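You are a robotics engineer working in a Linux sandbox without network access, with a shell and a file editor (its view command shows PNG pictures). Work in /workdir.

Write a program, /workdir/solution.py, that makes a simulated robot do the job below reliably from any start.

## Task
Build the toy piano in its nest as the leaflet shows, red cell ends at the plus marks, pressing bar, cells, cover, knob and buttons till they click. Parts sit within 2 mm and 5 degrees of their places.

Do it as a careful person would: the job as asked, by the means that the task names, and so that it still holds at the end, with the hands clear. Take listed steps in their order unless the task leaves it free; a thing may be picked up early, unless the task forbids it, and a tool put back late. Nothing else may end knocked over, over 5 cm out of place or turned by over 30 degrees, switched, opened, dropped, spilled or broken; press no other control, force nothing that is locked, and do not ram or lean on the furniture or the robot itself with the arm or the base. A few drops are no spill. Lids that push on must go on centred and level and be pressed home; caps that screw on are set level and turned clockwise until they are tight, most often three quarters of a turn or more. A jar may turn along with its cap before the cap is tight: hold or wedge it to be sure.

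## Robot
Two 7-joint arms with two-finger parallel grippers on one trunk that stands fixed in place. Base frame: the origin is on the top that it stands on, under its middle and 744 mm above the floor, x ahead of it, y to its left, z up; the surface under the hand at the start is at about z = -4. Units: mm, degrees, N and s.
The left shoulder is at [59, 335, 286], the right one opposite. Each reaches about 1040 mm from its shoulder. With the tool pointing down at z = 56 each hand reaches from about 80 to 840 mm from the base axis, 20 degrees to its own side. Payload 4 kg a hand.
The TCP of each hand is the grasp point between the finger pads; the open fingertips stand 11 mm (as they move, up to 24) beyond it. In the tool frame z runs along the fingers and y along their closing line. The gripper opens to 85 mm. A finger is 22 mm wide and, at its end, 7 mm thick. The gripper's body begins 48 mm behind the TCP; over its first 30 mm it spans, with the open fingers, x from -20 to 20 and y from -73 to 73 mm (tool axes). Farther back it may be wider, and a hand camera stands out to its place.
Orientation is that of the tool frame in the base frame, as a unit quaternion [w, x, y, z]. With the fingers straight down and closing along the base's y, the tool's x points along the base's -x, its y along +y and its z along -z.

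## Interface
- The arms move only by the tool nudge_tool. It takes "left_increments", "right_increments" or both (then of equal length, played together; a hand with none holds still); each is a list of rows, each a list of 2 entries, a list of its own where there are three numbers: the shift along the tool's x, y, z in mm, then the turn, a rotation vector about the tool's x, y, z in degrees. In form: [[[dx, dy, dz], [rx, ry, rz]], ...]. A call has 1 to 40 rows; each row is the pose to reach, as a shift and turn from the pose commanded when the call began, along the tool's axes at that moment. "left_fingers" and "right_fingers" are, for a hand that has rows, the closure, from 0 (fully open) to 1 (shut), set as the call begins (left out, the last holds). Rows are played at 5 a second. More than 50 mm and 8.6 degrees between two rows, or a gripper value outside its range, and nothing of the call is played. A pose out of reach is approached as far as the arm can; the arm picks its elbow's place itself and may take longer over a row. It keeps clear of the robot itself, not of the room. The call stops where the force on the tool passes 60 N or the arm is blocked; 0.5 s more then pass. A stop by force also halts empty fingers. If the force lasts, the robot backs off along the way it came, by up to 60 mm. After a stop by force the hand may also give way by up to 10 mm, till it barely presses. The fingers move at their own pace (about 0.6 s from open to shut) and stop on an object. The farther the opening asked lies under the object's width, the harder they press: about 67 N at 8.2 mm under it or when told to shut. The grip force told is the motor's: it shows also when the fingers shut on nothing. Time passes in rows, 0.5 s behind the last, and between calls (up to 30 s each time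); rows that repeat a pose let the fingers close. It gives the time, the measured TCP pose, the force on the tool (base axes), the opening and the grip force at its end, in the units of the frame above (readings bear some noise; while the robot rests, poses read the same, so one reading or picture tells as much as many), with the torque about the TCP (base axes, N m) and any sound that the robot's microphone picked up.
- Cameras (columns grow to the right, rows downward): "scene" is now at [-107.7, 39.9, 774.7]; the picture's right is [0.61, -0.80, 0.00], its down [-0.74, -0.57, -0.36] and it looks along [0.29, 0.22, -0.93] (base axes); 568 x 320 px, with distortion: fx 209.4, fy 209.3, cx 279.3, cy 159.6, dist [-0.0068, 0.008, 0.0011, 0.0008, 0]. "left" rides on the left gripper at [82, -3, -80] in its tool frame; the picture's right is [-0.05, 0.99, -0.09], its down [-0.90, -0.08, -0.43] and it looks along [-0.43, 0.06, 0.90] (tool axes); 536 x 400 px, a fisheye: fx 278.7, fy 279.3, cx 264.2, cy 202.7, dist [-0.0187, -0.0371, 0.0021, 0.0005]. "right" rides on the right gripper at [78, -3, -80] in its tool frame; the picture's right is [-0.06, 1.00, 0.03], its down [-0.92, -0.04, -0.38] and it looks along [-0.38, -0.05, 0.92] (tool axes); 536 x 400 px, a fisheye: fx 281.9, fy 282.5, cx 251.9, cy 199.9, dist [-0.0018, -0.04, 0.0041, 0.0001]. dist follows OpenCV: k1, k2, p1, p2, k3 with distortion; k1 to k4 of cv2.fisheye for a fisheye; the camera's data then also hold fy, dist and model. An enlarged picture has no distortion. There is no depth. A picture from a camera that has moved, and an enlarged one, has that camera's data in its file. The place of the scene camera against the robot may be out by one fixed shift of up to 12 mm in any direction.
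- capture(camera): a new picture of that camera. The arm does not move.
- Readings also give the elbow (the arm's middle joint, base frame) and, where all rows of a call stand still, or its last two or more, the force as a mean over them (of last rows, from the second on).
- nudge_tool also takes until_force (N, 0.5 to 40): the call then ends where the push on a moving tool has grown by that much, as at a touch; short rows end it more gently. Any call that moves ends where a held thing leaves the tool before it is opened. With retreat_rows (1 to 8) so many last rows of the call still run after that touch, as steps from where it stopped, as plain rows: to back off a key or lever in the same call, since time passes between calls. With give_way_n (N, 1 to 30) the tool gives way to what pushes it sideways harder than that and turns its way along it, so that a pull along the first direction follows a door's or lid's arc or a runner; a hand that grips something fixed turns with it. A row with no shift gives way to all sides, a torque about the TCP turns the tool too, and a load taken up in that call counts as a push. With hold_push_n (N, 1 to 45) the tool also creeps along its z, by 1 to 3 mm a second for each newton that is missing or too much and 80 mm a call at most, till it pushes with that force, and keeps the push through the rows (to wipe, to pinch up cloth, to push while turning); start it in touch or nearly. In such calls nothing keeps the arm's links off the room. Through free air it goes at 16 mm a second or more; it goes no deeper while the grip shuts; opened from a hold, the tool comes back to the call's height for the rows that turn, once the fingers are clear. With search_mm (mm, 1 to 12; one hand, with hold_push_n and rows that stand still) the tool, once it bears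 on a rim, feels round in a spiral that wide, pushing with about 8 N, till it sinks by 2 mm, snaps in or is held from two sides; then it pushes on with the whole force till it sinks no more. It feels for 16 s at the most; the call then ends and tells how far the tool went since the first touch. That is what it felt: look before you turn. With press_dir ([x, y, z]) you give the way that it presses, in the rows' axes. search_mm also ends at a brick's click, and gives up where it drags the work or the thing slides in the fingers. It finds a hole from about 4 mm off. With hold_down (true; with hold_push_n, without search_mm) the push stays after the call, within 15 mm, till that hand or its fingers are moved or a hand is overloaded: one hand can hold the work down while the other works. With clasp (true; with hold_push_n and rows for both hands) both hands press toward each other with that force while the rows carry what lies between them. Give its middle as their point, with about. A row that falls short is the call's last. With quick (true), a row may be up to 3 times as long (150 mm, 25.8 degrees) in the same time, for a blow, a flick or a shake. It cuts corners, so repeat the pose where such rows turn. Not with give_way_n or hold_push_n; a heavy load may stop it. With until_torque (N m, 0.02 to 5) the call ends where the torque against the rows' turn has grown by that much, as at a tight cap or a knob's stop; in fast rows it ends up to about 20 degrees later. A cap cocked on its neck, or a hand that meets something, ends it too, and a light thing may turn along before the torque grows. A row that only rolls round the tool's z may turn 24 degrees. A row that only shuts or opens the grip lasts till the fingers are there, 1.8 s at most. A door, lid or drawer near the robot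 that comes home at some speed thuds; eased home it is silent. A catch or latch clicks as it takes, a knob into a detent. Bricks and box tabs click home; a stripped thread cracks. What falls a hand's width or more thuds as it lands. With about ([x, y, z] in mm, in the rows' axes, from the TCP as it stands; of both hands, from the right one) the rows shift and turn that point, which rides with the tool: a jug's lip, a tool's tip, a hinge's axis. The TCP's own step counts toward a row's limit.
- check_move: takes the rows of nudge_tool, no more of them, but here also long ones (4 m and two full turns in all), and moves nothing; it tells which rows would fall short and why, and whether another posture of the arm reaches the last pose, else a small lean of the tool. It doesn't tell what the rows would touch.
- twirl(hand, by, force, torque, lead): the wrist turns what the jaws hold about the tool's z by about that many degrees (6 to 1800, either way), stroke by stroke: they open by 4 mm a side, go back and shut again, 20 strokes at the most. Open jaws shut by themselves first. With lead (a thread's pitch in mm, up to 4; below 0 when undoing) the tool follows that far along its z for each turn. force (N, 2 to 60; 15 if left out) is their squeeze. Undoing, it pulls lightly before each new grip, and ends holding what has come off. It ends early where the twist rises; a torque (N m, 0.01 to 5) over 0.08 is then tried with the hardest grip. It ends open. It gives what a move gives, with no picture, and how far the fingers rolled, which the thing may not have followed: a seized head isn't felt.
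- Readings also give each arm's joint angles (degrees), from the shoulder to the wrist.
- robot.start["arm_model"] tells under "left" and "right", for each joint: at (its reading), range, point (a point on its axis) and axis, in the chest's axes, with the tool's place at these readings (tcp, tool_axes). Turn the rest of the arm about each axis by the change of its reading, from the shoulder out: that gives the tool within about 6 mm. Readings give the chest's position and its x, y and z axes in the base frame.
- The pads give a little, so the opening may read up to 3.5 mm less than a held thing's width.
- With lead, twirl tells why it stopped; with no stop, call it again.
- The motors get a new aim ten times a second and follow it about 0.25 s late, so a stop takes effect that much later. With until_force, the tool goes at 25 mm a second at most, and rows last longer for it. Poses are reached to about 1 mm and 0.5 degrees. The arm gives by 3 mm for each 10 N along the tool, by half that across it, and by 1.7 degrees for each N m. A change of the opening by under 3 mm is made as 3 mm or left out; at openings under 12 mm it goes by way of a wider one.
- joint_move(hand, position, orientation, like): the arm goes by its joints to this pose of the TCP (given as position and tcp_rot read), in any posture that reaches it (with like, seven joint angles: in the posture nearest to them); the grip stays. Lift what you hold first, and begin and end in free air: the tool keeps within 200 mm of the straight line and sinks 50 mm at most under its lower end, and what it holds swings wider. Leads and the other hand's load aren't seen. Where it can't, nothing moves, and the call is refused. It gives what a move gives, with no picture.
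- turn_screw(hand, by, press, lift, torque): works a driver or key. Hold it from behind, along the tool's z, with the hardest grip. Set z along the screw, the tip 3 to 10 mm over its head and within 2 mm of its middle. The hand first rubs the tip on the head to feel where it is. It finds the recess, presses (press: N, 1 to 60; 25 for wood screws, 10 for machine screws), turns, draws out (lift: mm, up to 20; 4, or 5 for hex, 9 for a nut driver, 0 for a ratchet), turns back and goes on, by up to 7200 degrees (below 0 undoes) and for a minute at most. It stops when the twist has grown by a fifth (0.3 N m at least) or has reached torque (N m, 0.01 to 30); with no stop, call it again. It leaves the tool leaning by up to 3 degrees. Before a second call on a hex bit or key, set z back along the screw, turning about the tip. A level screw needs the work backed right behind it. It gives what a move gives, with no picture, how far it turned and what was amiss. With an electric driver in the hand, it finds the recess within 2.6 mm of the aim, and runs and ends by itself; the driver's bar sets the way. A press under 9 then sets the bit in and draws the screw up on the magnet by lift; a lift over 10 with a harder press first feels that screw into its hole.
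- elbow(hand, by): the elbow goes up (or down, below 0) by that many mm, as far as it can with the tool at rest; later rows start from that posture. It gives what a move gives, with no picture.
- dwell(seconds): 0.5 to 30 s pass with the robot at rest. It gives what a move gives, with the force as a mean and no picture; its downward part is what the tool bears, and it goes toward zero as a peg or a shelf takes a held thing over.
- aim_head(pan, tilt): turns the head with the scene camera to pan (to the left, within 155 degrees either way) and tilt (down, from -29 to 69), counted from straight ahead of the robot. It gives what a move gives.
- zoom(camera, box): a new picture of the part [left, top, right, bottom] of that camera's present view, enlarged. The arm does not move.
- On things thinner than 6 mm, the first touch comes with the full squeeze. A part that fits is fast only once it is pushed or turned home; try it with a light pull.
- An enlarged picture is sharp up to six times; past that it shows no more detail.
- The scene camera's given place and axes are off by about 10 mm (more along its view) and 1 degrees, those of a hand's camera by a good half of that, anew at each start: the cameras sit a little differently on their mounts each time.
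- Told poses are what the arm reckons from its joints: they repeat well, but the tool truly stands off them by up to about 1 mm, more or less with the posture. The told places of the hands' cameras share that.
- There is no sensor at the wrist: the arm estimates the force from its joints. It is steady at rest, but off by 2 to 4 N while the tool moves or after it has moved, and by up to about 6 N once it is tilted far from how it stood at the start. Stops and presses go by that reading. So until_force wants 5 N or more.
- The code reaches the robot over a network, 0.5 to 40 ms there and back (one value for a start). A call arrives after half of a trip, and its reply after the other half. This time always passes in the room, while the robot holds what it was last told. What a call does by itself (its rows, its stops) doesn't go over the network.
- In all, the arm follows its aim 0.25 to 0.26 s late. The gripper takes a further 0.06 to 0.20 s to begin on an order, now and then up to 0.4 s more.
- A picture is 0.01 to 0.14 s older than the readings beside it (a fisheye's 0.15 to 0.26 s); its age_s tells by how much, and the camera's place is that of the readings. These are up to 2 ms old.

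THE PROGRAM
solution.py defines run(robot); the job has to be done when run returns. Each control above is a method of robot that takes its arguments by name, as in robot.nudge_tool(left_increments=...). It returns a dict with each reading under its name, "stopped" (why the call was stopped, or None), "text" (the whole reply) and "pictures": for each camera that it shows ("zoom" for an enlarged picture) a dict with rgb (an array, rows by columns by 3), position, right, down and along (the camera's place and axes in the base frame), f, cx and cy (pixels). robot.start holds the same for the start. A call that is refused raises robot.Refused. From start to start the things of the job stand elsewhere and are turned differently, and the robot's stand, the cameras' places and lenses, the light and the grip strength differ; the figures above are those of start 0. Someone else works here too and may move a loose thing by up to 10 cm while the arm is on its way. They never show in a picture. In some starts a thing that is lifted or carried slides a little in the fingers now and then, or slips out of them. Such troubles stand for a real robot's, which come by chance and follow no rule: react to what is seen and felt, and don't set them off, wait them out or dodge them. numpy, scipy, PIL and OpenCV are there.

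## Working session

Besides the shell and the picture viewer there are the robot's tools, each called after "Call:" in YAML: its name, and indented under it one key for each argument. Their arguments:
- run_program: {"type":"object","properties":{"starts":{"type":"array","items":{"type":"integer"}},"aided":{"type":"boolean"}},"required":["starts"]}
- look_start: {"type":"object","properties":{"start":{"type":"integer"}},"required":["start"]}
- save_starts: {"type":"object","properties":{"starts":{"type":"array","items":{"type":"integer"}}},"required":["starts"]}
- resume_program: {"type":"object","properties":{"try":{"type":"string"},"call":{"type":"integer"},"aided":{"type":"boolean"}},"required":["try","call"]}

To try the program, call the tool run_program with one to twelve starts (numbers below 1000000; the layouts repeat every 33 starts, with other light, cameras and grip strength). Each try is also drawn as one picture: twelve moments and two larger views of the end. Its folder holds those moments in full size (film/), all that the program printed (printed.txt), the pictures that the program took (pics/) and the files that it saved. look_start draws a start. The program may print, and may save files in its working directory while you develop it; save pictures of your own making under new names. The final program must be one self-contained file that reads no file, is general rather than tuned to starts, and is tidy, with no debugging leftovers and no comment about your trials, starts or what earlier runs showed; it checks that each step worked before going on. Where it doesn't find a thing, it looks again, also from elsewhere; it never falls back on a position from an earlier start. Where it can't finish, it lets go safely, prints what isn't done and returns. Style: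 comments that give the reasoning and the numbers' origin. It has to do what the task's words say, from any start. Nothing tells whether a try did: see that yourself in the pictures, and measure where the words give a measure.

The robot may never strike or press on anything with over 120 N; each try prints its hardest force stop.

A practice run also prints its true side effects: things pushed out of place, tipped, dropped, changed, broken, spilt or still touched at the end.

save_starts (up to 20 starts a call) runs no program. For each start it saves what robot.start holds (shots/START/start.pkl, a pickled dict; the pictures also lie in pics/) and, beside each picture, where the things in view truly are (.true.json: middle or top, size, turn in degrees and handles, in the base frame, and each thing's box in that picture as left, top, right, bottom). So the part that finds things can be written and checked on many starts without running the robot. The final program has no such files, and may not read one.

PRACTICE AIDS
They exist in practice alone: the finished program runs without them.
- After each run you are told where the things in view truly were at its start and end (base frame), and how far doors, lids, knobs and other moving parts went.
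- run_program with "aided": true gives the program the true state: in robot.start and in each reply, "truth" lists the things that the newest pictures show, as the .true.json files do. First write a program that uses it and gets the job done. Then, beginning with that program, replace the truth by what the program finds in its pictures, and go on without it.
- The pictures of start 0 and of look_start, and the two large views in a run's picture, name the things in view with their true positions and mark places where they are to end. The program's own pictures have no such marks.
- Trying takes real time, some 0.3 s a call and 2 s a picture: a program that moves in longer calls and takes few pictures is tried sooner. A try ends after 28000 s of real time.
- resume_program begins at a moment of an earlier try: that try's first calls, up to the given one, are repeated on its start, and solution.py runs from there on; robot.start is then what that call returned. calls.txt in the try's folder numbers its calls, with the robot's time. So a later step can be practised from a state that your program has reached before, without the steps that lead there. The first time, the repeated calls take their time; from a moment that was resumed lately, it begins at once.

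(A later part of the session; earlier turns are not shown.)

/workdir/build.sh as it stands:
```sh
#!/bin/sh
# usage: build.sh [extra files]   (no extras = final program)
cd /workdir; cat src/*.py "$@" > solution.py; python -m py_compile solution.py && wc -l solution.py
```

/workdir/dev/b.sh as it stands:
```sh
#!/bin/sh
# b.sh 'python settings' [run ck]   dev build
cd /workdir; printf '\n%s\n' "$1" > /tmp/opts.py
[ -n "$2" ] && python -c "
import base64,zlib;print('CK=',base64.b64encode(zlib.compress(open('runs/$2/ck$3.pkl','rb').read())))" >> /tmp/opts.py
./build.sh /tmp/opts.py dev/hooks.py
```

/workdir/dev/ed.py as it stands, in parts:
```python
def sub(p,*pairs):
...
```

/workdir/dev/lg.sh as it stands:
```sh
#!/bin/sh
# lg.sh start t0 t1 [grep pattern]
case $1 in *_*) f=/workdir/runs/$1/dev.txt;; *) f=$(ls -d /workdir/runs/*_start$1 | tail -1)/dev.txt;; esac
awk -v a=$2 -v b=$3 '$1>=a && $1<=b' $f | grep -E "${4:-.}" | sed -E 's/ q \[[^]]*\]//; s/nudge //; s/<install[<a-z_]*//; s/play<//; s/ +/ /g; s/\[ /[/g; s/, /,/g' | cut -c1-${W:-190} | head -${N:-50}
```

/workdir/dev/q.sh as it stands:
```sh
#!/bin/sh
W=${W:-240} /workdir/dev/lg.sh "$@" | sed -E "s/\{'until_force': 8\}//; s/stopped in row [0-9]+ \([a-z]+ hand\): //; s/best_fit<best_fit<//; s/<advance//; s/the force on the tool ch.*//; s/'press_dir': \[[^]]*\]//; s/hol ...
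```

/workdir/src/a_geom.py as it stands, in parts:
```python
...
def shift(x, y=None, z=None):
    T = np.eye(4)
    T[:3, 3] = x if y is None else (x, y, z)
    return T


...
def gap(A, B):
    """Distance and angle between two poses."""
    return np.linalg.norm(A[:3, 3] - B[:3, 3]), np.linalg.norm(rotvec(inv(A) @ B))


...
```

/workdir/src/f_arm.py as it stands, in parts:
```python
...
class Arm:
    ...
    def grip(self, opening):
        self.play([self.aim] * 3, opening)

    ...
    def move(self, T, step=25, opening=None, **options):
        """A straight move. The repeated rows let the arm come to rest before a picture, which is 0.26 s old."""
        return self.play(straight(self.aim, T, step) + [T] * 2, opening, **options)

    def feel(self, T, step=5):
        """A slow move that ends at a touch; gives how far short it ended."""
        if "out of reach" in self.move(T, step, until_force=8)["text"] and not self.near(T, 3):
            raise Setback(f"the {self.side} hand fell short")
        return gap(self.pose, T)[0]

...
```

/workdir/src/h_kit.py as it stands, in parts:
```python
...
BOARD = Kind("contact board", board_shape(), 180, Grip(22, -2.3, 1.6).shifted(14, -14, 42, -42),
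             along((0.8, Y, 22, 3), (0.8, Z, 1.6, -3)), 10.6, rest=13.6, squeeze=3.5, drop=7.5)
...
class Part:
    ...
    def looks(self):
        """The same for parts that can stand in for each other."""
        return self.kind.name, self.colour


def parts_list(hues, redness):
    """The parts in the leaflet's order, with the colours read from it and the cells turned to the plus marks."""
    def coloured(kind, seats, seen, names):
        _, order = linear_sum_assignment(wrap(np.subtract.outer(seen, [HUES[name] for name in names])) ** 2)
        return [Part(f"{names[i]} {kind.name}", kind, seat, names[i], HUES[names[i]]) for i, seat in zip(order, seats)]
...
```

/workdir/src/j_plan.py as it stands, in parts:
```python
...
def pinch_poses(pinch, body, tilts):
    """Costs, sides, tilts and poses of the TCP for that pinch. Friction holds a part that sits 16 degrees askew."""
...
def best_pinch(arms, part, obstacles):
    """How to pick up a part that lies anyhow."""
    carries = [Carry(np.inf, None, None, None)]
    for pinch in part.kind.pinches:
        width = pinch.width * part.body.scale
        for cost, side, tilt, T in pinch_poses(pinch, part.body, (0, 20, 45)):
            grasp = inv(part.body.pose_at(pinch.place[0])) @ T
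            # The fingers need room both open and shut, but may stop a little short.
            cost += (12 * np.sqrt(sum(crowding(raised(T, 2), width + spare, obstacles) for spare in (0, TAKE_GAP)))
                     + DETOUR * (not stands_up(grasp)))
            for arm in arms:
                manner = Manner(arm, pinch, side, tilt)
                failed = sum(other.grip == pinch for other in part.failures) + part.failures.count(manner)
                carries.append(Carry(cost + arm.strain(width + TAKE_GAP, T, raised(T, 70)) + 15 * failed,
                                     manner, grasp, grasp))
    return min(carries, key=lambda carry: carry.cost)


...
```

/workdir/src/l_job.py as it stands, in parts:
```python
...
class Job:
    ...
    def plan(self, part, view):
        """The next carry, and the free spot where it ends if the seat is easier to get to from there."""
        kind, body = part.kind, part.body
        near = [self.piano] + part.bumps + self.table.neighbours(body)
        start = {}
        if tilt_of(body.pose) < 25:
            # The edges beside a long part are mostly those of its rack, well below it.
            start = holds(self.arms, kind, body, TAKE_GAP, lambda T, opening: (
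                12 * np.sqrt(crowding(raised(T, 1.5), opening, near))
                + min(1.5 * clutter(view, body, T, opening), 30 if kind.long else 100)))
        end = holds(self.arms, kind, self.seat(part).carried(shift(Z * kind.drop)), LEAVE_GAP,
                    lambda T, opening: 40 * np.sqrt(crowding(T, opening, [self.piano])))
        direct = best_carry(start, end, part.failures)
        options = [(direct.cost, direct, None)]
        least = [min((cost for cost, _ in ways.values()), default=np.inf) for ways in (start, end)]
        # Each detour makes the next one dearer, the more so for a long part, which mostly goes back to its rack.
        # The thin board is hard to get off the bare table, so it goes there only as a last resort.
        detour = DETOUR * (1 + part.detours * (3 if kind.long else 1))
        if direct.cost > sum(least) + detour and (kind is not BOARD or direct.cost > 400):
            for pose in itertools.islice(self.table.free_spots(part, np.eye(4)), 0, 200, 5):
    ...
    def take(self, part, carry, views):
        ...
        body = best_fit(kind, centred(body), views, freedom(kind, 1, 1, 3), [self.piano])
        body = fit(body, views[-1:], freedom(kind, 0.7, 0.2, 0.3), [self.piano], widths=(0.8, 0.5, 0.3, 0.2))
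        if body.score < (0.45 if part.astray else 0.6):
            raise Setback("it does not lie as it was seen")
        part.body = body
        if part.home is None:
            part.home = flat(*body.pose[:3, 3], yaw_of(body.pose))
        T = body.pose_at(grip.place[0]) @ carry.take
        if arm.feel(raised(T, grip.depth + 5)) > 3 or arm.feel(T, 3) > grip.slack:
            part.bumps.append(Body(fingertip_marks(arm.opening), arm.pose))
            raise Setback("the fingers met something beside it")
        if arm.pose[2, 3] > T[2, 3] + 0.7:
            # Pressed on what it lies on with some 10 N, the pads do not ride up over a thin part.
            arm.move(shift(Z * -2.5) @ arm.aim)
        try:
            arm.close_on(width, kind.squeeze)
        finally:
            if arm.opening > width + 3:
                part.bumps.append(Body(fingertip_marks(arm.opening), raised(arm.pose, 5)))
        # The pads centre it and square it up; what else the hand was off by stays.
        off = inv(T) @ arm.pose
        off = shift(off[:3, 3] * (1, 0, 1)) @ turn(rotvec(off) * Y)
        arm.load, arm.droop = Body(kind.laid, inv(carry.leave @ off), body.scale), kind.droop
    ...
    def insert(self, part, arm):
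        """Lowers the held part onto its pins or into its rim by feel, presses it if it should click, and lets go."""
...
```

```bash
cd /workdir && cat src/f_arm.py; cat dev/hooks.py dev/ed.py
```

```text
# ---------------------------------------------------------------------------
# The arms: what they reach, what they must keep clear of, and how they move and look.
# ---------------------------------------------------------------------------
WIDE = 85.2                     # the opening read with the fingers fully open
DOWN = np.diag([1.0, -1, -1, 1])


class Setback(Exception):
    """A step did not work out; the text says what was seen or felt."""


class Lost(Exception):
    """A step cannot be done at all."""


def hand_pose(heading, tilt):
    """The tool with its camera toward the heading and the fingers leaning that way by tilt."""
    return turn(Z * heading) @ turn(Y * -tilt) @ DOWN


def raised(T, height):
    """The tool moved up by that much, in the plane of its pads."""
    return shift(unit(Z - T[:3, 1] * T[2, 1]) * height) @ T


def zyz(R):
    return np.degrees([np.arctan2(R[1, 2], R[0, 2]), np.arccos(np.clip(R[2, 2], -1, 1)),
                       np.arctan2(R[2, 1], -R[2, 0])])


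def straight(A, B, step):
    """Poses from A (left out) to B, at most step mm and a sixth of that in degrees apart."""
    distance, angle = gap(A, B)
    count = int(max(distance, angle * 6) / step) + 1
    return [blend(A, B, (i + 1) / count) for i in range(count)]


class Rig:
    """The robot with its newest readings."""

    def __init__(self, robot):
        self.robot = robot
        self.readings = dict(robot.start)
        self.clicked = False

    def call(self, name, **arguments):
        try:
            reply = getattr(self.robot, name)(**arguments)
        except self.robot.Refused as refusal:
            raise Setback(f"{name} was refused: {refusal}") from None
        self.readings.update(reply)
        self.clicked |= any(sound in str(reply.get("heard")) for sound in ("snap", "click"))
        return reply


@dataclass
class Room:
    """The table's height, the middle of the leaflet's foot, and the robot's own columns (x, y, radius)."""
    table: float
    leaflet: np.ndarray
    columns: list
    tallest: float = 50.0       # the cover with its handle, while it lies on the table

    def clearance(self, balls):
        """The least gap between these balls (x, y, z, radius) and what stands up from the table."""
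        x, y, z = apply(inv(self.leaflet), balls[:, :3]).T
        # The sheet is 420 mm wide, stands 265 high and leans back by 30 degrees against the wall;
        # another kit's leaflet stands in line with it on the right.
        beside = np.minimum(np.abs(x) - 212, 520 - x)
        gaps = [np.maximum.reduce([beside, z - 275, 0.5 * z - 0.866 * y]), 170 - y]
        gaps += [np.hypot(balls[:, 0] - a, balls[:, 1] - b) - r for a, b, r in self.columns]
        return float(np.min(np.array(gaps) - balls[:, 3]))


class Arm:
    def __init__(self, rig, side):
        self.rig, self.side = rig, side
        self.sign = 1 if side == "left" else -1
        model = rig.readings["arm_model"][side]
        points = np.vstack([model["point"], model["tcp"]]) + rig.readings["chest position"]
        self.shoulder = np.append(points[0, :2], points[1, 2])
        self.upper, self.fore, self.hand = np.linalg.norm(points[3::2] - points[1:-1:2], axis=1)
        self.lens = rig.readings["pictures"][side]
        self.told_mount = inv(self.pose) @ camera_pose(self.lens)
        self.correction = np.eye(4)     # from the camera's told pose to its true one
        self.load = None                # the held part, in the tool frame
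        self.droop = 0.0                # how far its ends hang down
        self.aim, self.aim_readings = self.pose, 1      # the pose commanded, and how many readings tell it
        self.room = self.other = None
        self.parked = False

    def read(self, name):
        return np.array(self.rig.readings[f"{self.side}_{name}"], float)

    @property
    def pose(self):
        T = shift(self.read("position"))
        T[:3, :3] = Rotation.from_quat(np.roll(self.read("tcp_rot"), -1)).as_matrix()
        return T

    @property
    def opening(self):
        return float(np.clip(self.read("opening"), 0, WIDE))

    @property
    def holding(self):
        """Empty fingers bear no force, unless they have shut on each other."""
        return self.read("grip_force") > 1 and self.opening > 0.6

    @property
    def mount(self):
        return self.told_mount @ self.correction

    # Reach ---------------------------------------------------------------
    def wrist(self, T):
        return T[:3, 3] - self.hand * T[:3, 2] - self.shoulder

    def bend(self, T):
        squares = np.sum(self.wrist(T) ** 2) - self.upper ** 2 - self.fore ** 2
        return np.degrees(np.arccos(np.clip(squares / (2 * self.upper * self.fore), -1, 1)))

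    def joints_for(self, T, swivel):
        """Shoulder and wrist are ball joints, so the elbow's swivel from straight up fixes all seven angles."""
        line, bend = unit(self.wrist(T)), self.bend(T)
        out = turn(line * swivel)[:3, :3] @ unit(Z - line * line[2])
        upper = unit(line * (self.upper + self.fore * np.cos(np.radians(bend)))
                     + out * self.fore * np.sin(np.radians(bend)))
        hinge = np.cross(out, line)
        frame = np.column_stack([np.cross(hinge, upper), hinge, upper])
        first = zyz(frame)
        if abs(first[2]) > 90:
            first = first * (1, -1, 1) + (180, 0, 180)
        last = zyz((frame @ turn(Y * bend)[:3, :3]).T @ T[:3, :3]) + (0, 0, 180)
        return wrap(np.r_[first * (-self.sign, 1, self.sign), bend, last * (self.sign, 1, self.sign)])

    def posture(self, T):
        """Joint angles a few degrees inside their ranges, and how strained they are; None if out of reach."""
        bend = self.bend(T)
        if 20 < bend < 142.5:
            for swivel in (0, 10, -10, 20, -20, 32, -32):
                q = self.joints_for(T, swivel)
                if abs(q[4]) < 125 and 15 < q[5] < 112 and abs(q[6]) < 168:
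                    return q, abs(swivel) + max(0, bend - 137) * 3 + max(0, 38 - bend)
        return None

    def strain(self, opening, T, *others):
        """The cost of working at T, infinite unless it and the other poses can be reached."""
        posture = self.posture(T)
        room = self.clearance(T, opening)
        if posture is None or room < -4 or any(self.posture(U) is None for U in others):
            return np.inf
        return posture[1] + max(0, abs(posture[0][6]) - 150) + max(0, 15 - room) + 3 * self.parked

    def balls(self, T, opening=None, load=None):
        """Balls (x, y, z, radius) that fill the fingers, palm, camera and wrist, and mark a load's edges."""
        opening = self.opening if opening is None else opening
        tip = fingertip(opening)
        rows = [(0, g * y, z, r) for g in (-1, 1) for y, z, r in (
            (opening / 2 + 3, tip - 12, 12), (opening / 2 + 20, tip - 62, 22), (43 + opening / 10, -68, 22))]
        rows += [(0, 0, z, 48) for z in (-100, -170, -240, -310)] + [(80, 0, -90, 30)]
        if load is not None:
            corners = load.world(load.shape.corners())
            rows += [(*p, 0) for p in np.linspace(corners[:4], corners[4:], 5).reshape(-1, 3)]
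        rows = np.array(rows, float)
        rows[:, :3] = apply(T, rows[:, :3])
        return rows

    def clearance(self, T, opening=None, load=None):
        """The least gap between the room and the hand, its load or the forearm, which lies above the line to the shoulder."""
        forearm = [(*(self.shoulder + self.wrist(T) * (share, share, 1)), 45) for share in (0.9, 0.8, 0.7)]
        return self.room.clearance(np.vstack([self.balls(T, opening, load), forearm]))

    # Paths ---------------------------------------------------------------
    def chart(self, T, roll):
        """A pose as the wrist's bearing and radius, the height, the tool's lean, and its spin.

        Straight lines in these values stay within reach and wind the last joint (now at roll) the right way.
        """
        wrist = self.wrist(T)
        bearing = np.degrees(np.arctan2(wrist[1], wrist[0]))
        local = turn(Z * -bearing) @ T
        lean = unit(np.cross(-Z, local[:3, 2])) * (180 - tilt_of(local))
        near = -self.sign * roll
        spin = near + wrap(yaw_of(turn(-lean) @ local) - near)
        return np.array([bearing, np.hypot(*wrist[:2]), T[2, 3], lean[0], lean[1], spin])

    def charted(self, values):
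        bearing, radius, height, lean_x, lean_y, spin = values
        swing = turn(Z * bearing)
        T = swing @ turn((lean_x, lean_y, 0)) @ hand_pose(spin, 0)
        T[:3, 3] = self.shoulder + swing[:3, 0] * radius + self.hand * T[:3, 2]
        T[2, 3] = height
        return T

    def sweep(self, a, b):
        coarse = [self.charted(a + (b - a) * t) for t in np.linspace(0, 1, 7)]
        # A row may be 50 mm and 8.6 degrees long. A part is carried at half that speed.
        step = 44 if self.load is None else 22
        count = int(6 * max(max(d / step, angle / 7.8) for d, angle in map(gap, coarse, coarse[1:]))) + 1
        # A load that is level at both ends may dip in between.
        return [self.aloft(self.charted(a + (b - a) * (i + 1) / count)) for i in range(count)]

    def aloft(self, T):
        """The pose, raised if need be till hand and load pass over all that lies on the table."""
        balls = self.balls(T, load=self.load)
        lowest = np.min(balls[:, 2] - balls[:, 3]) - (self.droop if self.load else 0)
        return shift(Z * max(0, self.room.table + self.room.tallest + 14 - lowest)) @ T

    def route(self, A, B, roll):
        """The sweep from A to B, with a step aside at either end where it would graze something."""
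        # The elbow's range lets the wrist be 246 to 729 mm from the shoulder, with a little to spare.
        spans = [246, 729] + [np.linalg.norm(self.wrist(T)) for T in (A, B)]

        def room_for(poses):
            if not all(min(spans) - 1 < np.linalg.norm(self.wrist(T)) < max(spans) + 1 for T in poses):
                return -1e3
            return min(self.clearance(T, load=self.load) for T in poses)

        def asides(T):
            forward, outward = -self.room.leaflet[:3, 1], unit((T[:3, 3] - self.shoulder) * (1, 1, 0))
            inward = outward * (290 - np.hypot(*self.wrist(T)[:2]))
            return [0 * Z, forward * 60, forward * 130, forward * 60 + Z * 150, outward * 70, outward * 150, inward, X * 80, X * 190]

        wanted = min(12, room_for([A]) - 1, room_for([B]) - 1)
        tried = []
        for a, b in sorted(itertools.product(asides(A), asides(B)), key=lambda ab: np.linalg.norm(ab, axis=1).sum()):
            first, last = shift(a) @ A, shift(b) @ B
            poses = (straight(A, first, 35) + self.sweep(self.chart(first, self.read("joint angles")[6]),
                                                         self.chart(last, roll)) + straight(last, B, 35))
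            tried.append((room_for(poses), poses))
            if tried[-1][0] >= wanted:
                break
        room, poses = max(tried, key=lambda pair: pair[0])
        if room < min(wanted, -5):
            raise Setback(f"the {self.side} hand has no free way")
        return poses

    # Moves ---------------------------------------------------------------
    def play(self, poses, opening=None, **options):
        """Plays these poses as rows.

        Rows count from the pose commanded, which is not told. The joints stick and slip around it
        by up to 0.6 mm at the tool, so it is taken as the mean of the readings since the last long move.
        """
        back, poses = inv(self.aim), straight(self.aim, poses[0], 49) + poses[1:]
        options[f"{self.side}_increments"] = [[(back @ T)[:3, 3].tolist(), rotvec(back @ T).tolist()] for T in poses]
        if opening is not None:
            options[f"{self.side}_fingers"] = float(np.clip(1 - opening / WIDE, 0, 1))
        reply = self.rig.call("nudge_tool", **options)
        distance, angle = gap(self.aim, poses[-1])
        kept = distance < 100 and angle < 10 and self.near(poses[-1], 2) and not reply["stopped"]
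        self.aim_readings = min(self.aim_readings + 1, 8) if kept else 1
        self.aim = blend(poses[-1], self.pose, 1 / self.aim_readings)
        if self.load is not None and not self.holding:
            raise Setback("it slipped out of the fingers")
        return reply

    def grip(self, opening):
        self.play([self.aim] * 3, opening)

    def close_on(self, width, squeeze):
        self.grip(max(0.0, width - squeeze) if width > 12 else 0.0)
        # The pads give, so the opening reads up to 3.5 mm low.
        if not (self.read("grip_force") > 5 and max(width - 4.5, 0.6) < self.opening < width + 3):
            raise Setback(f"the fingers closed to {self.opening:.1f} mm with {self.read('grip_force'):.0f} N "
                          f"on a part {width:.1f} mm wide")

    def move(self, T, step=25, opening=None, **options):
        """A straight move. The repeated rows let the arm come to rest before a picture, which is 0.26 s old."""
        return self.play(straight(self.aim, T, step) + [T] * 2, opening, **options)

    def feel(self, T, step=5):
        """A slow move that ends at a touch; gives how far short it ended."""
        if "out of reach" in self.move(T, step, until_force=8)["text"] and not self.near(T, 3):
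            raise Setback(f"the {self.side} hand fell short")
        return gap(self.pose, T)[0]

    def press(self, force, **options):
        """Pushes straight down with that force."""
        return self.play([self.aim] * 6, hold_push_n=force, press_dir=(-self.aim[2, :3]).tolist(), **options)

    def ease(self):
        """Takes most of a push off, but not all, so as not to pull; the arm gives by 0.3 mm a newton."""
        for _ in range(3):
            if self.read("ft_force")[2] > 14:
                self.move(shift(Z * 0.3 * (self.read("ft_force")[2] - 6)) @ self.aim)

    def release(self, spare):
        """Opens by that much, and draws the fingers up along their pads. Openings under 12 mm would overshoot."""
        self.load = None
        self.ease()
        self.grip(max(self.opening + spare, 12.5))
        self.play(straight(self.aim, raised(self.aim, 25), 8))

    def travel(self, T, opening=None):
        """Goes to that pose, or as near above it as is clear of things, with the other arm out of the way."""
        self.other.park()
        self.parked = False
        self.fly(T, opening)

    def fly(self, T, opening=None):
        here, A, B = self.aim, self.aloft(self.aim), self.aloft(T)
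        if self.posture(B) is None:
            raise Setback(f"out of the {self.side} hand's reach")
        joints = self.posture(B)[0]
        poses = straight(here, A, 25 if self.load is None else 12) + self.route(A, B, joints[6]) + [B] * 3
        # At 22 rows a call, its whole turn stays under 180 degrees.
        for part in np.array_split(np.array(poses), (len(poses) + 21) // 22):
            reply = self.play(list(part), opening)
            if reply["stopped"] or not self.near(part[-1]):
                break
            # The arm lets its elbow drift aside, and may wind its shoulder up to the stops that way.
            if 40 < abs(self.read("joint angles")[2]) < 90:
                with suppress(Setback):
                    self.rig.call("elbow", hand=self.side, by=200)
        wound = np.abs(self.read("joint angles")[[0, 2, 4]]) > (155, 125, 150)
        if not self.near(B) or wound.any():
            if np.linalg.norm(self.read("ft_force")) > 20:
                raise Setback(f"the {self.side} hand met something on its way")
            self.change_posture(B)

    def near(self, T, within=5):
        distance, angle = gap(self.pose, T)
        return distance < within and angle < 0.4 * within

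    def change_posture(self, T):
        """Goes by the joints where rows fall short; from higher up, since the tool may then sink by 50 mm."""
        high = shift(Z * 60) @ T
        joints = (self.posture(high) or self.posture(T))[0]
        self.move(shift(Z * 60) @ self.aloft(self.pose))
        quaternion = np.roll(Rotation.from_matrix(T[:3, :3]).as_quat(), 1)
        self.rig.call("joint_move", hand=self.side, position=high[:3, 3].tolist(),
                      orientation=quaternion.tolist(), like=joints.tolist())
        self.aim = self.pose
        self.move(T)
        if not self.near(T):
            raise Setback(f"the {self.side} hand fell short")

    def park(self):
        """Swings the arm out to its own side, above the height of the leaflets, so that the upper arm leans away too."""
        if not self.parked:
            spin = np.clip(self.chart(self.pose, self.read("joint angles")[6])[5], -140, 140)
            places = [self.charted([self.sign * 80, radius, 310, 0, 0, spin]) for radius in (460, 390, 320)]
            self.fly(max(places, key=lambda T: min(self.clearance(T), 40)))
            self.parked = True

    # Pictures ------------------------------------------------------------
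    def outlooks(self, point, distance, slant=12):
        """Poses within reach from which the camera sees that point, at a slant toward the fingers (which are at 40)."""
        ahead = np.array([-np.sin(np.radians(slant)), 0, np.cos(np.radians(slant))])
        found = []
        for heading, tilt in itertools.product(range(0, 360, 20), (0, 15, 30, 45)):
            T = shift(point) @ hand_pose(heading, tilt) @ shift(-self.mount[:3, 3] - ahead * distance)
            posture = self.posture(T)
            if posture and posture[1] < 12 and self.clearance(T, WIDE) > 25:
                found.append(T)
        return found

    def effort(self, T):
        """About how many rows the way there takes."""
        now = self.chart(self.pose, self.read("joint angles")[6])
        then = self.chart(T, self.joints_for(T, 0)[6])
        distance, angle = gap(self.pose, T)
        return max(distance / 44, angle / 7.8, abs(then[5] - now[5]) / 10) + 20 * self.parked

    def look(self, points):
        """An enlarged picture that holds these points, as far as the camera sees them."""
        lens = self.lens
        q = apply(inv(self.pose @ self.mount), points)
        # The fisheye's frame ends at slopes of about 1.2 sideways and 0.85 up and down.
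        limit = np.array([1.1, 0.85])
        slopes = np.clip(q[:, :2] / np.maximum(q[:, 2:], 1), -limit, limit)
        # Enlarged pictures are square, and gain nothing past six times.
        half = np.clip(np.ptp(slopes, axis=0).max() / 2, 0.17, 0.8)
        middle = np.clip((slopes.min(0) + slopes.max(0)) / 2, half - limit, limit - half)
        corners = middle + half * np.array([(-1, -1), (-1, 1), (1, -1), (1, 1)])
        angle = np.arctan(np.linalg.norm(corners, axis=1, keepdims=True))
        radius = angle * np.polyval(np.append(lens["dist"][::-1], 1), angle ** 2) * lens["f"]
        uv = np.clip(unit(corners) * radius + (lens["cx"], lens["cy"]), 0, lens["rgb"].shape[1::-1])
        box = [int(v) for v in np.sort(uv, axis=0)[1:3].ravel()]
        picture = self.rig.call("zoom", camera=self.side, box=box)["pictures"]["zoom"]
        told = camera_pose(picture)
        return View(picture, told @ self.correction, [Body(gripper_shape(self.opening), told @ inv(self.told_mount))])

    def look_over(self, body):
        """Pictures of all of the body; of a long one, in two halves to get more detail."""
        corners = body.shape.corners()
        size, middle = np.ptp(corners, axis=0), corners.mean(0)
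        corners = corners + 8 * np.sign(corners - middle)
        if size.max() < 80:
            return [self.look(body.world(corners))]
        along = size == size.max()
        return [self.look(body.world(np.where(along, half(corners, middle), corners))) for half in (np.minimum, np.maximum)]


def around(point, reach):
    return np.asarray(point, float) + reach * np.array([X, -X, Y, -Y])



# ======== dev hooks ========
import pickle as _pk, time as _tm, traceback as _tb, sys as _sys
np.set_printoptions(suppress=True,linewidth=200,precision=2)
LOG=[]; _memo={}; _keep=[]; _OUT=open('dev.txt','w'); RIG=[None]; NV=[0]
def D(*a):
    _print('%6.1f'%(RIG[0].readings['time'] if RIG[0] else 0),*a,file=_OUT,flush=True)
def _conv(o):
    if isinstance(o,(Shape,View)):
        if o.__dict__.get('_rec',(0,))[0]!=id(o):
            d={k:v for k,v in o.__dict__.items() if k!='_rec'}
            if isinstance(o,View):
                d={k:v for k,v in d.items() if k in('rgb','f','centre','size','pose','blockers','n','who','time')}; d['rgb']=cv2.imencode('.png',o.rgb)[1].tobytes()
            o._rec=(id(o),{'__c':type(o).__name__,**_conv(d)})
        return o._rec[1]
    if isinstance(o,Body): return {'__c':'Body',**_conv(o.__dict__)}
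    if isinstance(o,dict): return {k:_conv(v) for k,v in o.items()}
    if isinstance(o,(list,tuple)): return [_conv(v) for v in o]
    if isinstance(o,np.ndarray): return o.copy()
    return o
Shape.__getstate__=lambda s:{k:v for k,v in s.__dict__.items() if k!='_rec'}
def _who(n=2):
    f=_sys._getframe(n); out=[]
    while f and len(out)<3:
        if not f.f_code.co_name.startswith(('<','_')): out.append(f.f_code.co_name)
        f=f.f_back
    return '<'.join(out)
_look=Arm.look
def _look2(self,*a,**k):
    v=_look(self,*a,**k); v.n=NV[0]; NV[0]+=1; v.who=self.side+' '+_who(); v.time=self.rig.readings['time']; LOG.append(('view',_conv(v),self.rig.readings.get('truth'))); D(' view',v.n,v.who); return v
Arm.look=_look2
_fit=fit
def fit(body,views,doubt,others=(),search=None,**k):
    r=_fit(body,views,doubt,others,search,**k); E=inv(body.pose)@r.pose
    if _who().startswith(('pinned_down','marks_found')) or 'fallen' in _who() or (_who().startswith('best_fit') and len(body.shape.rows)==len(STRIP.shape.rows)): return r
    LOG.append(('fit',_conv(dict(body=body,views=views,doubt=doubt,others=list(others),search=search,**k)),_conv(r),_who()))
    D('  fit#%d'%(len(LOG)-1),_who(),[getattr(v,'n',-1) for v in views],'sc %.2f n %d'%(r.score,r.count),'d',E[:3,3],rotvec(E),'s %.3f'%r.scale); return r
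_bf=best_fit
def best_fit(kind,body,views,doubt,others=(),**k):
    r=_bf(kind,body,views,doubt,others,**k); E=inv(body.pose)@r.pose
    if kind is STRIP:
        LOG.append(('fit',_conv(dict(body=replace(body,shape=r.shape),views=views,doubt=doubt,others=list(others),**k)),_conv(r),_who()))
        D('  fit#%d'%(len(LOG)-1),_who(),[getattr(v,'n',-1) for v in views],'sc %.2f n %d'%(r.score,r.count),'d',E[:3,3],rotvec(E),'curl',[c for c in range(-60,30) if strip_shape(c) is r.shape])
    return r
_spot=spot
def spot(view,part,*a,**k):
    r=_spot(view,part,*a,**k)
    if r: D('  spot',view.n,part.name,' '.join('%.2f%s'%(b.score,b.middle[:2].round().astype(int)) for b in r))
    return r
_call=Rig.call
def _call2(self,name,**a):
    RIG[0]=self
    try: r=_call(self,name,**a)
    except Setback as e: D('REFUSED',e); raise
    self.n=getattr(self,'n',0)+1
    if name in('nudge_tool','joint_move','elbow'):
        h=a.get('hand') or ('left' if 'left_increments' in a else 'right')
        extra={k:v for k,v in r.items() if 'joints allow' not in k and 'stops so far' not in k and not k.startswith(('left_','right_','chest','head')) and k not in('text','time','pictures','truth','stopped')}
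        D('   c%d'%self.n,name[:5],h[0],_who(3),len(a.get(h+'_increments',[])),{k:np.round(v,2).tolist() for k,v in a.items() if not k.endswith(('increments','fingers')) and name=='nudge_tool'} or '','p',r[h+'_position'],'F',r[h+'_ft_force'],'o',r[h+'_opening'],r[h+'_grip_force'],'q',np.round(r[h+'_joint angles']).astype(int).tolist(),('STOP '+str(r['stopped'])) if r['stopped'] else '',extra or '')
    return r
Rig.call=_call2
_print=print
def print(*a,**k):
    _print(*a,**k)
    if not k: D('SETBACK' if 'is built' not in a[0] else 'DONE',*a)
def _wrap(cls,name,before=None,after=None):
    f=getattr(cls,name)
    def _w(*a,**k):
        if before: before(*a)
        r=f(*a,**k)
        if after: after(r,*a)
        return r
    setattr(cls,name,_w)
class _P(_pk.Pickler):
    def persistent_id(s,o):
        if o is RIG[0].robot: return 'robot'
        if isinstance(o,Kind): return [k for k,v in globals().items() if v is o][0]
        if isinstance(o,type) and globals().get(o.__name__) is o: return o.__name__
def _ck(job,part):
    job.rig.readings['pictures']=None; job.rig.readings.pop('truth',None)
    for a in job.arms: a.lens={**a.lens,'rgb':np.zeros(a.lens['rgb'].shape[:2]+(0,))}
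    if not any(e[0]=='base' for e in LOG):
        LOG.append(('base',_conv(job.table.base))); D('PARTS',[p.name for p in job.parts],[yaw_of(p.seat) for p in job.parts if p.kind is CELL],job.piano.scale,job.piano.pose[:3,3],yaw_of(job.piano.pose))
    with open('ck%d.pkl'%job.rig.n,'wb') as f: _P(f).dump(job)
    D('TRY ck%d'%job.rig.n,part.name,'astray'*part.astray)
_wrap(Job,'advance',_ck)
def _plan(r,job,part,v):
    c,s=r; m=c.manner; D('PLAN',part.name,part.body.middle,'tilt %.0f'%tilt_of(part.body.pose),m.arm.side,type(m.grip).__name__,np.array(m.grip.place),m.grip.width,m.heading,m.tilt,'%.0f'%c.cost,'' if s is None else ('ASIDE',s[:3,3]))
_wrap(Job,'plan',None,_plan)
_fallen=fallen
def fallen(views,part,guess,piano):
    t=_tm.process_time(); r=_fallen(views,part,guess,piano); LOG.append(('fallen',_conv(dict(views=views,others=[piano],kind=part.kind.name,hue=part.hue,guess=guess)),_conv(r),''))
    D('FALLEN #%d'%(len(LOG)-1),part.name,[v.n for v in views],'sc %.2f n %d'%(r.score,r.count),r.middle,'up',r.pose[2,:3],'cpu %.0f'%(_tm.process_time()-t),[(t['centre'],t['tilt']) for t in RIG[0].readings.get('truth') or [] if t['name'].split()[-1]==part.kind.name.split()[-1] and np.linalg.norm(t['centre']-r.middle)<60]); return r
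if 'DROPS' in globals():
    _play=Arm.play; _cur=[None]; _wrap(Job,'advance',lambda j,p:_cur.__setitem__(0,p))
    def _play2(self,poses,opening=None,**o):
        if self.load and _cur[0].name in DROPS and _who().startswith('fly') and gap(poses[0],poses[-1])[0]>60 and abs(poses[-1][2,3]-poses[len(poses)//2][2,3])<12:
            rng=np.random.default_rng(int(abs(self.pose[0,3])*10)); mode=DROPS.pop(_cur[0].name); k=int(len(poses)*rng.uniform(0.4,0.95))
            _play(self,poses[:k]); load,self.load=self.load,None
            if mode: self.move(shift(Z*30)@self.aim@turn(X*mode))
            _play(self,[poses[min(k+i,len(poses)-1)]@inv(poses[k-1])@self.aim for i in range(4)],self.opening+10); self.load=load; D('DROPPED',_cur[0].name)
            raise Setback('dropped on purpose')
        return _play(self,poses,opening,**o)
    Arm.play=_play2
if 'CK' in globals():
    def run(robot):
        import io,base64,zlib
        u=_pk.Unpickler(io.BytesIO(zlib.decompress(base64.b64decode(CK)))); u.persistent_load=lambda k: robot if k=='robot' else globals()[k]
        job=u.load(); RIG[0]=job.rig; job.rig.readings.update(robot.start)
        for p in job.parts:
            for k,v in Part('',KEY,None).__dict__.items(): p.__dict__.setdefault(k,v)
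        if 'resumed' in globals(): return resumed(job)
        job.table.unseen,un=job.table.unseen*0,job.table.unseen
        def _once(j,p):
            if un is not None and not hasattr(j,'_u'): j._u=1; j.table.unseen=un
        job.__dict__.pop('_u',None); _wrap(Job,'install',_once); job.build()
_inst=Job.install
def _inst2(self,part):
    if not part.seated and self.parts.index(part)<globals().get('UPTO',99): _inst(self,part)
Job.install=_inst2
_run=run
def run(robot):
    t=_tm.process_time()
    try: _run(robot)
    except BaseException: D(_tb.format_exc()); _print(_tb.format_exc().splitlines()[-1])
    finally:
        _pk.dump(LOG,open('log.pkl','wb')); D('END cpu %.0f'%(_tm.process_time()-t),'views',NV[0])
def sub(p,*pairs):
    p='/workdir/'+(p if '/' in p else 'src/'+p); s=open(p).read()
    for a,b in zip(pairs[::2],pairs[1::2]):
        if '.....' in a:
            x,y=a.split('.....'); assert s.count(x)==1,(p,x,s.count(x)); i=s.index(x); j=s.index(y,i+len(x)) if y else len(s); s=s[:i]+b+s[j:]
        else:
            assert s.count(a)==1,(p,a,s.count(a)); s=s.replace(a,b)
    open(p,'w').write(s)
```

```bash
cd /workdir && cat > /tmp/e.py <<'E'
import sys; sys.path.insert(0,'/workdir/dev')
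from ed import sub
sub('h_kit.py','''        return self.kind.name, self.colour
''','''        return self.kind.name, self.colour

    def yields_to(self, tilt):
        """Once the board is off its rack, only the corners of tilted pads get hold of its thin edges."""
        racked = not self.astray or self.home is not None and gap(self.body.pose, self.home)[0] < 8
        return self.kind is not BOARD or racked or abs(tilt) >= 20
''')
sub('j_plan.py','''pinch_poses(pinch, part.body, (0, 20, 45)):''','''pinch_poses(pinch, part.body, filter(part.yields_to, (0, 20, 45))):''')
sub('l_job.py','''30 if kind.long else 100)))
''','''30 if kind.long else 100)))
            start = {manner: hold for manner, hold in start.items() if part.yields_to(manner.tilt)}
''','''arm.feel(T, 3) > grip.slack:''','''arm.feel(T, 3) > max(grip.slack, 3.5 * part.astray):''')
E
python /tmp/e.py; cat dev/q.sh dev/s.sh; dev/b.sh 'UPTO=1
def resumed(job):
    ins=Job.insert; n=[0]
    def insert(self,part,arm):
        n[0]+=1
        if n[0]==1:
            home,part.home=part.home,None
            self.put_down(part,arm); part.home=home
            raise Setback("laid on the table on purpose")
        return ins(self,part,arm)
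    Job.insert=insert
    job.table.unseen*=0
    job.build()
' 018_start30 47; grep -n "def free_spots" -A32 src/k_search.py
```

```text
#!/bin/sh
W=${W:-240} /workdir/dev/lg.sh "$@" | sed -E "s/\{'until_force': 8\}//; s/stopped in row [0-9]+ \([a-z]+ hand\): //; s/best_fit<best_fit<//; s/<advance//; s/the force on the tool ch.*//; s/'press_dir': \[[^]]*\]//; s/hold_push_n//"
#!/bin/sh
# summary of the newest runs: s.sh NNN [pattern]
for d in /workdir/runs/$1_*; do echo "== $d $(grep END $d/dev.txt)"; grep -E "${2:-SETBACK|Error|Lost}" $d/dev.txt | sed -E 's/ +/ /g' | cut -c1-${W:-130} | head -${N:-12}; done
2615 solution.py
128:    def free_spots(self, part, attitude):
129-        """Poses on bare table, with room for the fingers, for the part lying so; the handiest for both arms first."""
130-        shape = part.kind.laid
131-        corners = apply(attitude, shape.corners() * self.base.scale)
132-        lo, hi = corners.min(0), corners.max(0)
133-        resting = shift(-(lo[0] + hi[0]) / 2, -(lo[1] + hi[1]) / 2, -lo[2]) @ attitude
134-        if part.kind.long and part.home is not None:
135-            yield from (part.home @ turn(Z * yaw) @ resting for yaw in (0, 180))
136-        spots = [shift(x, y, self.room.table) for x in range(160, 660, 25) for y in range(-400, 401, 25)]
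137-        spots.sort(key=lambda T: max(abs(np.linalg.norm((T[:3, 3] - arm.shoulder)[:2]) - 440) for arm in self.arms))
138-        margin = 20 if max(hi - lo) < 110 else 10
139-        patch = np.array(list(itertools.product(*(span((b - a) / 2 + margin, 2) for a, b in zip(lo[:2], hi)), [0])))
140-        # The cover's top is as plain as the table.
141-        taken = [self.base] + [body for known in self.sightings.values() for body in known if body.score > 0.5]
142-        for T, yaw in itertools.product(spots, range(0, 360, 30)):
143-            x, y, _ = apply(T @ turn(Z * yaw), patch).T
144-            pose = T @ turn(Z * yaw) @ resting
145-            if (self.bare[np.int32(x / 2), np.int32(y / 2 + 275)].all()
146-                    and not any(covers(body, Body(shape, pose)) for body in taken)):
147-                yield pose
148-
149-
150-def covers(body, other, margin=5):
151-    """Whether the other one's middle lies on the body, seen from above."""
152-    lo, hi = body.shape.corners()[[0, -1], :2]
153-    return bool(np.all(np.abs(body.local(other.middle)[:2] - (lo + hi) / 2) < (hi - lo) / 2 + margin))
154-
155-
```

Call:
resume_program:
  try: "018_start30"
  call: 47
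  aided: true

```text
start 30: the program ran to its end; ended at 283 s after 79 calls; force stops 0; side effects: none; picture: runs/023_start30/film.png
truly, at the start (base frame, mm): contact board middle [470.0, 140.0, 11.0], turned 76.0 degrees; dome strip middle [519.0, 137.0, 12.0], turned -97.0 degrees; red piano key middle [341.0, 510.0, 7.0], turned 21.0 degrees; orange piano key middle [370.0, 349.0, 7.0], turned 98.0 degrees; yellow piano key middle [506.0, 360.0, 7.0], turned 101.0 degrees; green piano key middle [457.0, 431.0, 7.0], turned 149.0 degrees; teal piano key middle [544.0, 671.0, 3.0], turned -64.0 degrees; blue piano key middle [734.0, 372.0, 3.0], turned -114.0 degrees; purple piano key middle [372.0, 434.0, 7.0], turned -83.0 degrees; pink piano key middle [202.0, 350.0, 3.0], turned -179.0 degrees; large speaker middle [583.0, -174.0, 3.0], turned -117.0 degrees; key bar middle [575.0, 121.0, 14.0], turned 87.0 degrees; dry cell middle [436.0, -26.0, 3.0], turned 60.0 degrees; dry cell middle [389.0, -176.0, 13.0], turned 99.0 degrees; dry cell middle [358.0, -297.0, 3.0], turned 102.0 degrees; piano cover middle [196.0, -132.0, 19.0], turned -76.0 degrees
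truly, at the end (base frame, mm): contact board middle [290.0, 171.0, 10.0], turned 83.0 degrees; dome strip middle [519.0, 137.0, 12.0], turned -97.0 degrees; red piano key middle [341.0, 510.0, 7.0], turned 21.0 degrees; orange piano key middle [370.0, 349.0, 7.0], turned 98.0 degrees; yellow piano key middle [506.0, 360.0, 7.0], turned 101.0 degrees; green piano key middle [457.0, 431.0, 7.0], turned 149.0 degrees; teal piano key middle [544.0, 671.0, 3.0], turned -64.0 degrees; blue piano key middle [734.0, 372.0, 3.0], turned -114.0 degrees; purple piano key middle [372.0, 434.0, 7.0], turned -83.0 degrees; pink piano key middle [202.0, 350.0, 3.0], turned -179.0 degrees; large speaker middle [583.0, -174.0, 3.0], turned -117.0 degrees; key bar middle [575.0, 121.0, 14.0], turned 87.0 degrees; dry cell middle [436.0, -26.0, 3.0], turned 60.0 degrees; dry cell middle [389.0, -176.0, 13.0], turned 99.0 degrees; dry cell middle [358.0, -297.0, 3.0], turned 102.0 degrees; piano cover middle [196.0, -132.0, 19.0], turned -76.0 degrees
contact board: laid on the table on purpose
contact board: it slipped out of the fingers
The piano is built.
```

```bash
cd /workdir && N=200 W=190 dev/q.sh 023_start30 0 999 'TRY|PLAN|SETBACK|FALLEN|take|close_on' | tail -50
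```

```text
 124.0 TRY ck47 contact board 
 129.8 PLAN contact board [469.53 140.94 11. ] tilt 0 left Grip [14 0] 22 0 10 104 
 135.7 c51 l fly<travel<take 9 p [471.4,152.9,78.6] F [1.6,0.2,0.3] o 28.9 0.6 
 137.8 c52 l move<feel<take 8  p [473.0,152.5,53.1] F [0.5,-0.2,0.8] o 28.9 0.2 
 137.8 view 1 left take
 137.8 fit#4 take [0,1] sc 0.94 n 871 d [-0.09 -0.13 0.05] [-0. -0. -0.] s 0.947
 137.8 fit#5 take [0,1] sc 0.94 n 871 d [-0.02 0. 0.06] [-0.09 -0.12 -0.03] s 0.947
 137.8 fit#6 take [1] sc 0.98 n 431 d [-0.1 -0.09 -0.09] [0.01 0.02 -0.02] s 0.947
 139.4 c54 l move<feel<take 5  p [472.0,152.0,41.9] F [0.6,-1.2,2.4] o 28.9 0.0 
 140.9 c55 l move<feel<take 5  p [472.4,152.1,33.4] F [1.5,1.1,1.9] o 28.9 0.1 
 142.2 c56 l grip<close_on<take 3 p [472.4,152.1,33.5] F [1.5,0.9,2.2] o 20.7 26.2 
 158.2 SETBACK contact board: laid on the table on purpose
 160.6 TRY ck64 contact board astray
 172.6 FALLEN #10 contact board [4,3,2] sc 0.93 n 1551 [309.99 -99.18 -2.92] up [-0. 0.01 1. ] cpu 4 [([310.0,-99.0,-3.0],0)]
 172.6 PLAN contact board [309.99 -99.18 -2.92] tilt 1 right Grip [14 0] 22 0 20 89 
 191.5 c74 r fly<travel<take 15 p [439.1,-401.3,175.6] F [-0.5,-0.3,1.0] o 29.2 0.2 
 194.8 c75 r fly<travel<take 14 p [310.0,-111.6,73.0] F [0.6,-1.0,1.1] o 29.2 0.1 
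 197.1 c76 r move<feel<take 9  p [310.9,-110.4,39.7] F [0.6,0.4,1.4] o 29.2 0.1 
 197.1 view 5 right take
 197.1 fit#12 take [4,3,2,5] sc 0.92 n 1906 d [0.06 -0.07 0.15] [-0. -0. -0.] s 0.947
 197.1 fit#13 take [4,3,2,5] sc 0.92 n 1906 d [0. 0. -0.01] [0.35 0.01 0. ] s 0.947
 197.1 fit#14 take [5] sc 1.00 n 353 d [0.14 -0.15 0.38] [0. -0.2 -0.09] s 0.947
 198.8 c78 r move<feel<take 5  p [310.9,-110.1,29.1] F [0.8,-0.1,1.3] o 29.2 0.0 
 200.1 c79 r move<feel<take 5  p [311.4,-109.7,23.0] F [0.2,-0.6,3.0] o 29.2 0.0 STOP 
 201.2 c80 r move<take 3 p [311.4,-109.7,22.9] F [-0.7,-1.2,7.4] o 29.2 0.1 
 202.7 c81 r grip<close_on<take 3 p [312.6,-109.0,23.2] F [1.4,-0.7,6.9] o 20.4 19.2 
 205.3 SETBACK contact board: it slipped out of the fingers
 207.7 TRY ck84 contact board astray
 232.8 FALLEN #18 contact board [8,7,6] sc 0.94 n 1474 [304.11 -81.92 -2.41] up [0. -0.02 1. ] cpu 4 [([304.0,-82.0,-3.0],0)]
 232.8 PLAN contact board [304.11 -81.92 -2.41] tilt 1 left Grip [-14 0] 22 0 20 101 
 242.8 c96 l fly<travel<take 17 p [299.0,-68.2,72.5] F [1.1,0.1,0.8] o 28.9 0.0 
 245.1 c97 l move<feel<take 9  p [299.8,-66.6,40.2] F [2.2,-0.2,2.4] o 28.9 0.0 
 245.1 view 9 left take
 245.1 fit#20 take [8,7,6,9] sc 0.95 n 1905 d [-0.08 -0.05 -0.01] [0. 0. 0.] s 0.947
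 245.1 fit#21 take [8,7,6,9] sc 0.95 n 1905 d [0.02 0. -0.01] [0.51 0.09 0.02] s 0.947
 245.1 fit#22 take [9] sc 1.00 n 432 d [-0.2 -0.07 0. ] [0.01 -0.05 -0. ] s 0.947
 246.8 c99 l move<feel<take 5  p [300.6,-67.4,29.1] F [2.2,1.1,1.7] o 28.9 0.1 
 248.3 c100 l move<feel<take 5  p [300.7,-67.5,22.7] F [0.8,3.3,6.3] o 28.9 0.6 
 249.4 c101 l move<take 3 p [300.5,-67.5,22.5] F [-0.3,4.4,11.6] o 28.9 1.0 
 250.7 c102 l grip<close_on<take 3 p [300.0,-68.6,23.1] F [-1.0,2.4,12.2] o 20.4 21.4 
```

```bash
cd /workdir && cat > /tmp/e.py <<'E'
import sys; sys.path.insert(0,'/workdir/dev')
from ed import sub
sub('l_job.py','''            # Pressed on what it lies on with some 10 N, the pads do not ride up over a thin part.
            arm.move(shift(Z * -2.5) @ arm.aim)
''','''            # Pressed on what it lies on with 10 to 15 N, the pads do not ride up over a thin part.
            arm.move(shift(Z * (-4 if kind is BOARD else -2.5)) @ arm.aim)
''')
E
python /tmp/e.py; dev/b.sh ''
```

```text
2601 solution.py
```

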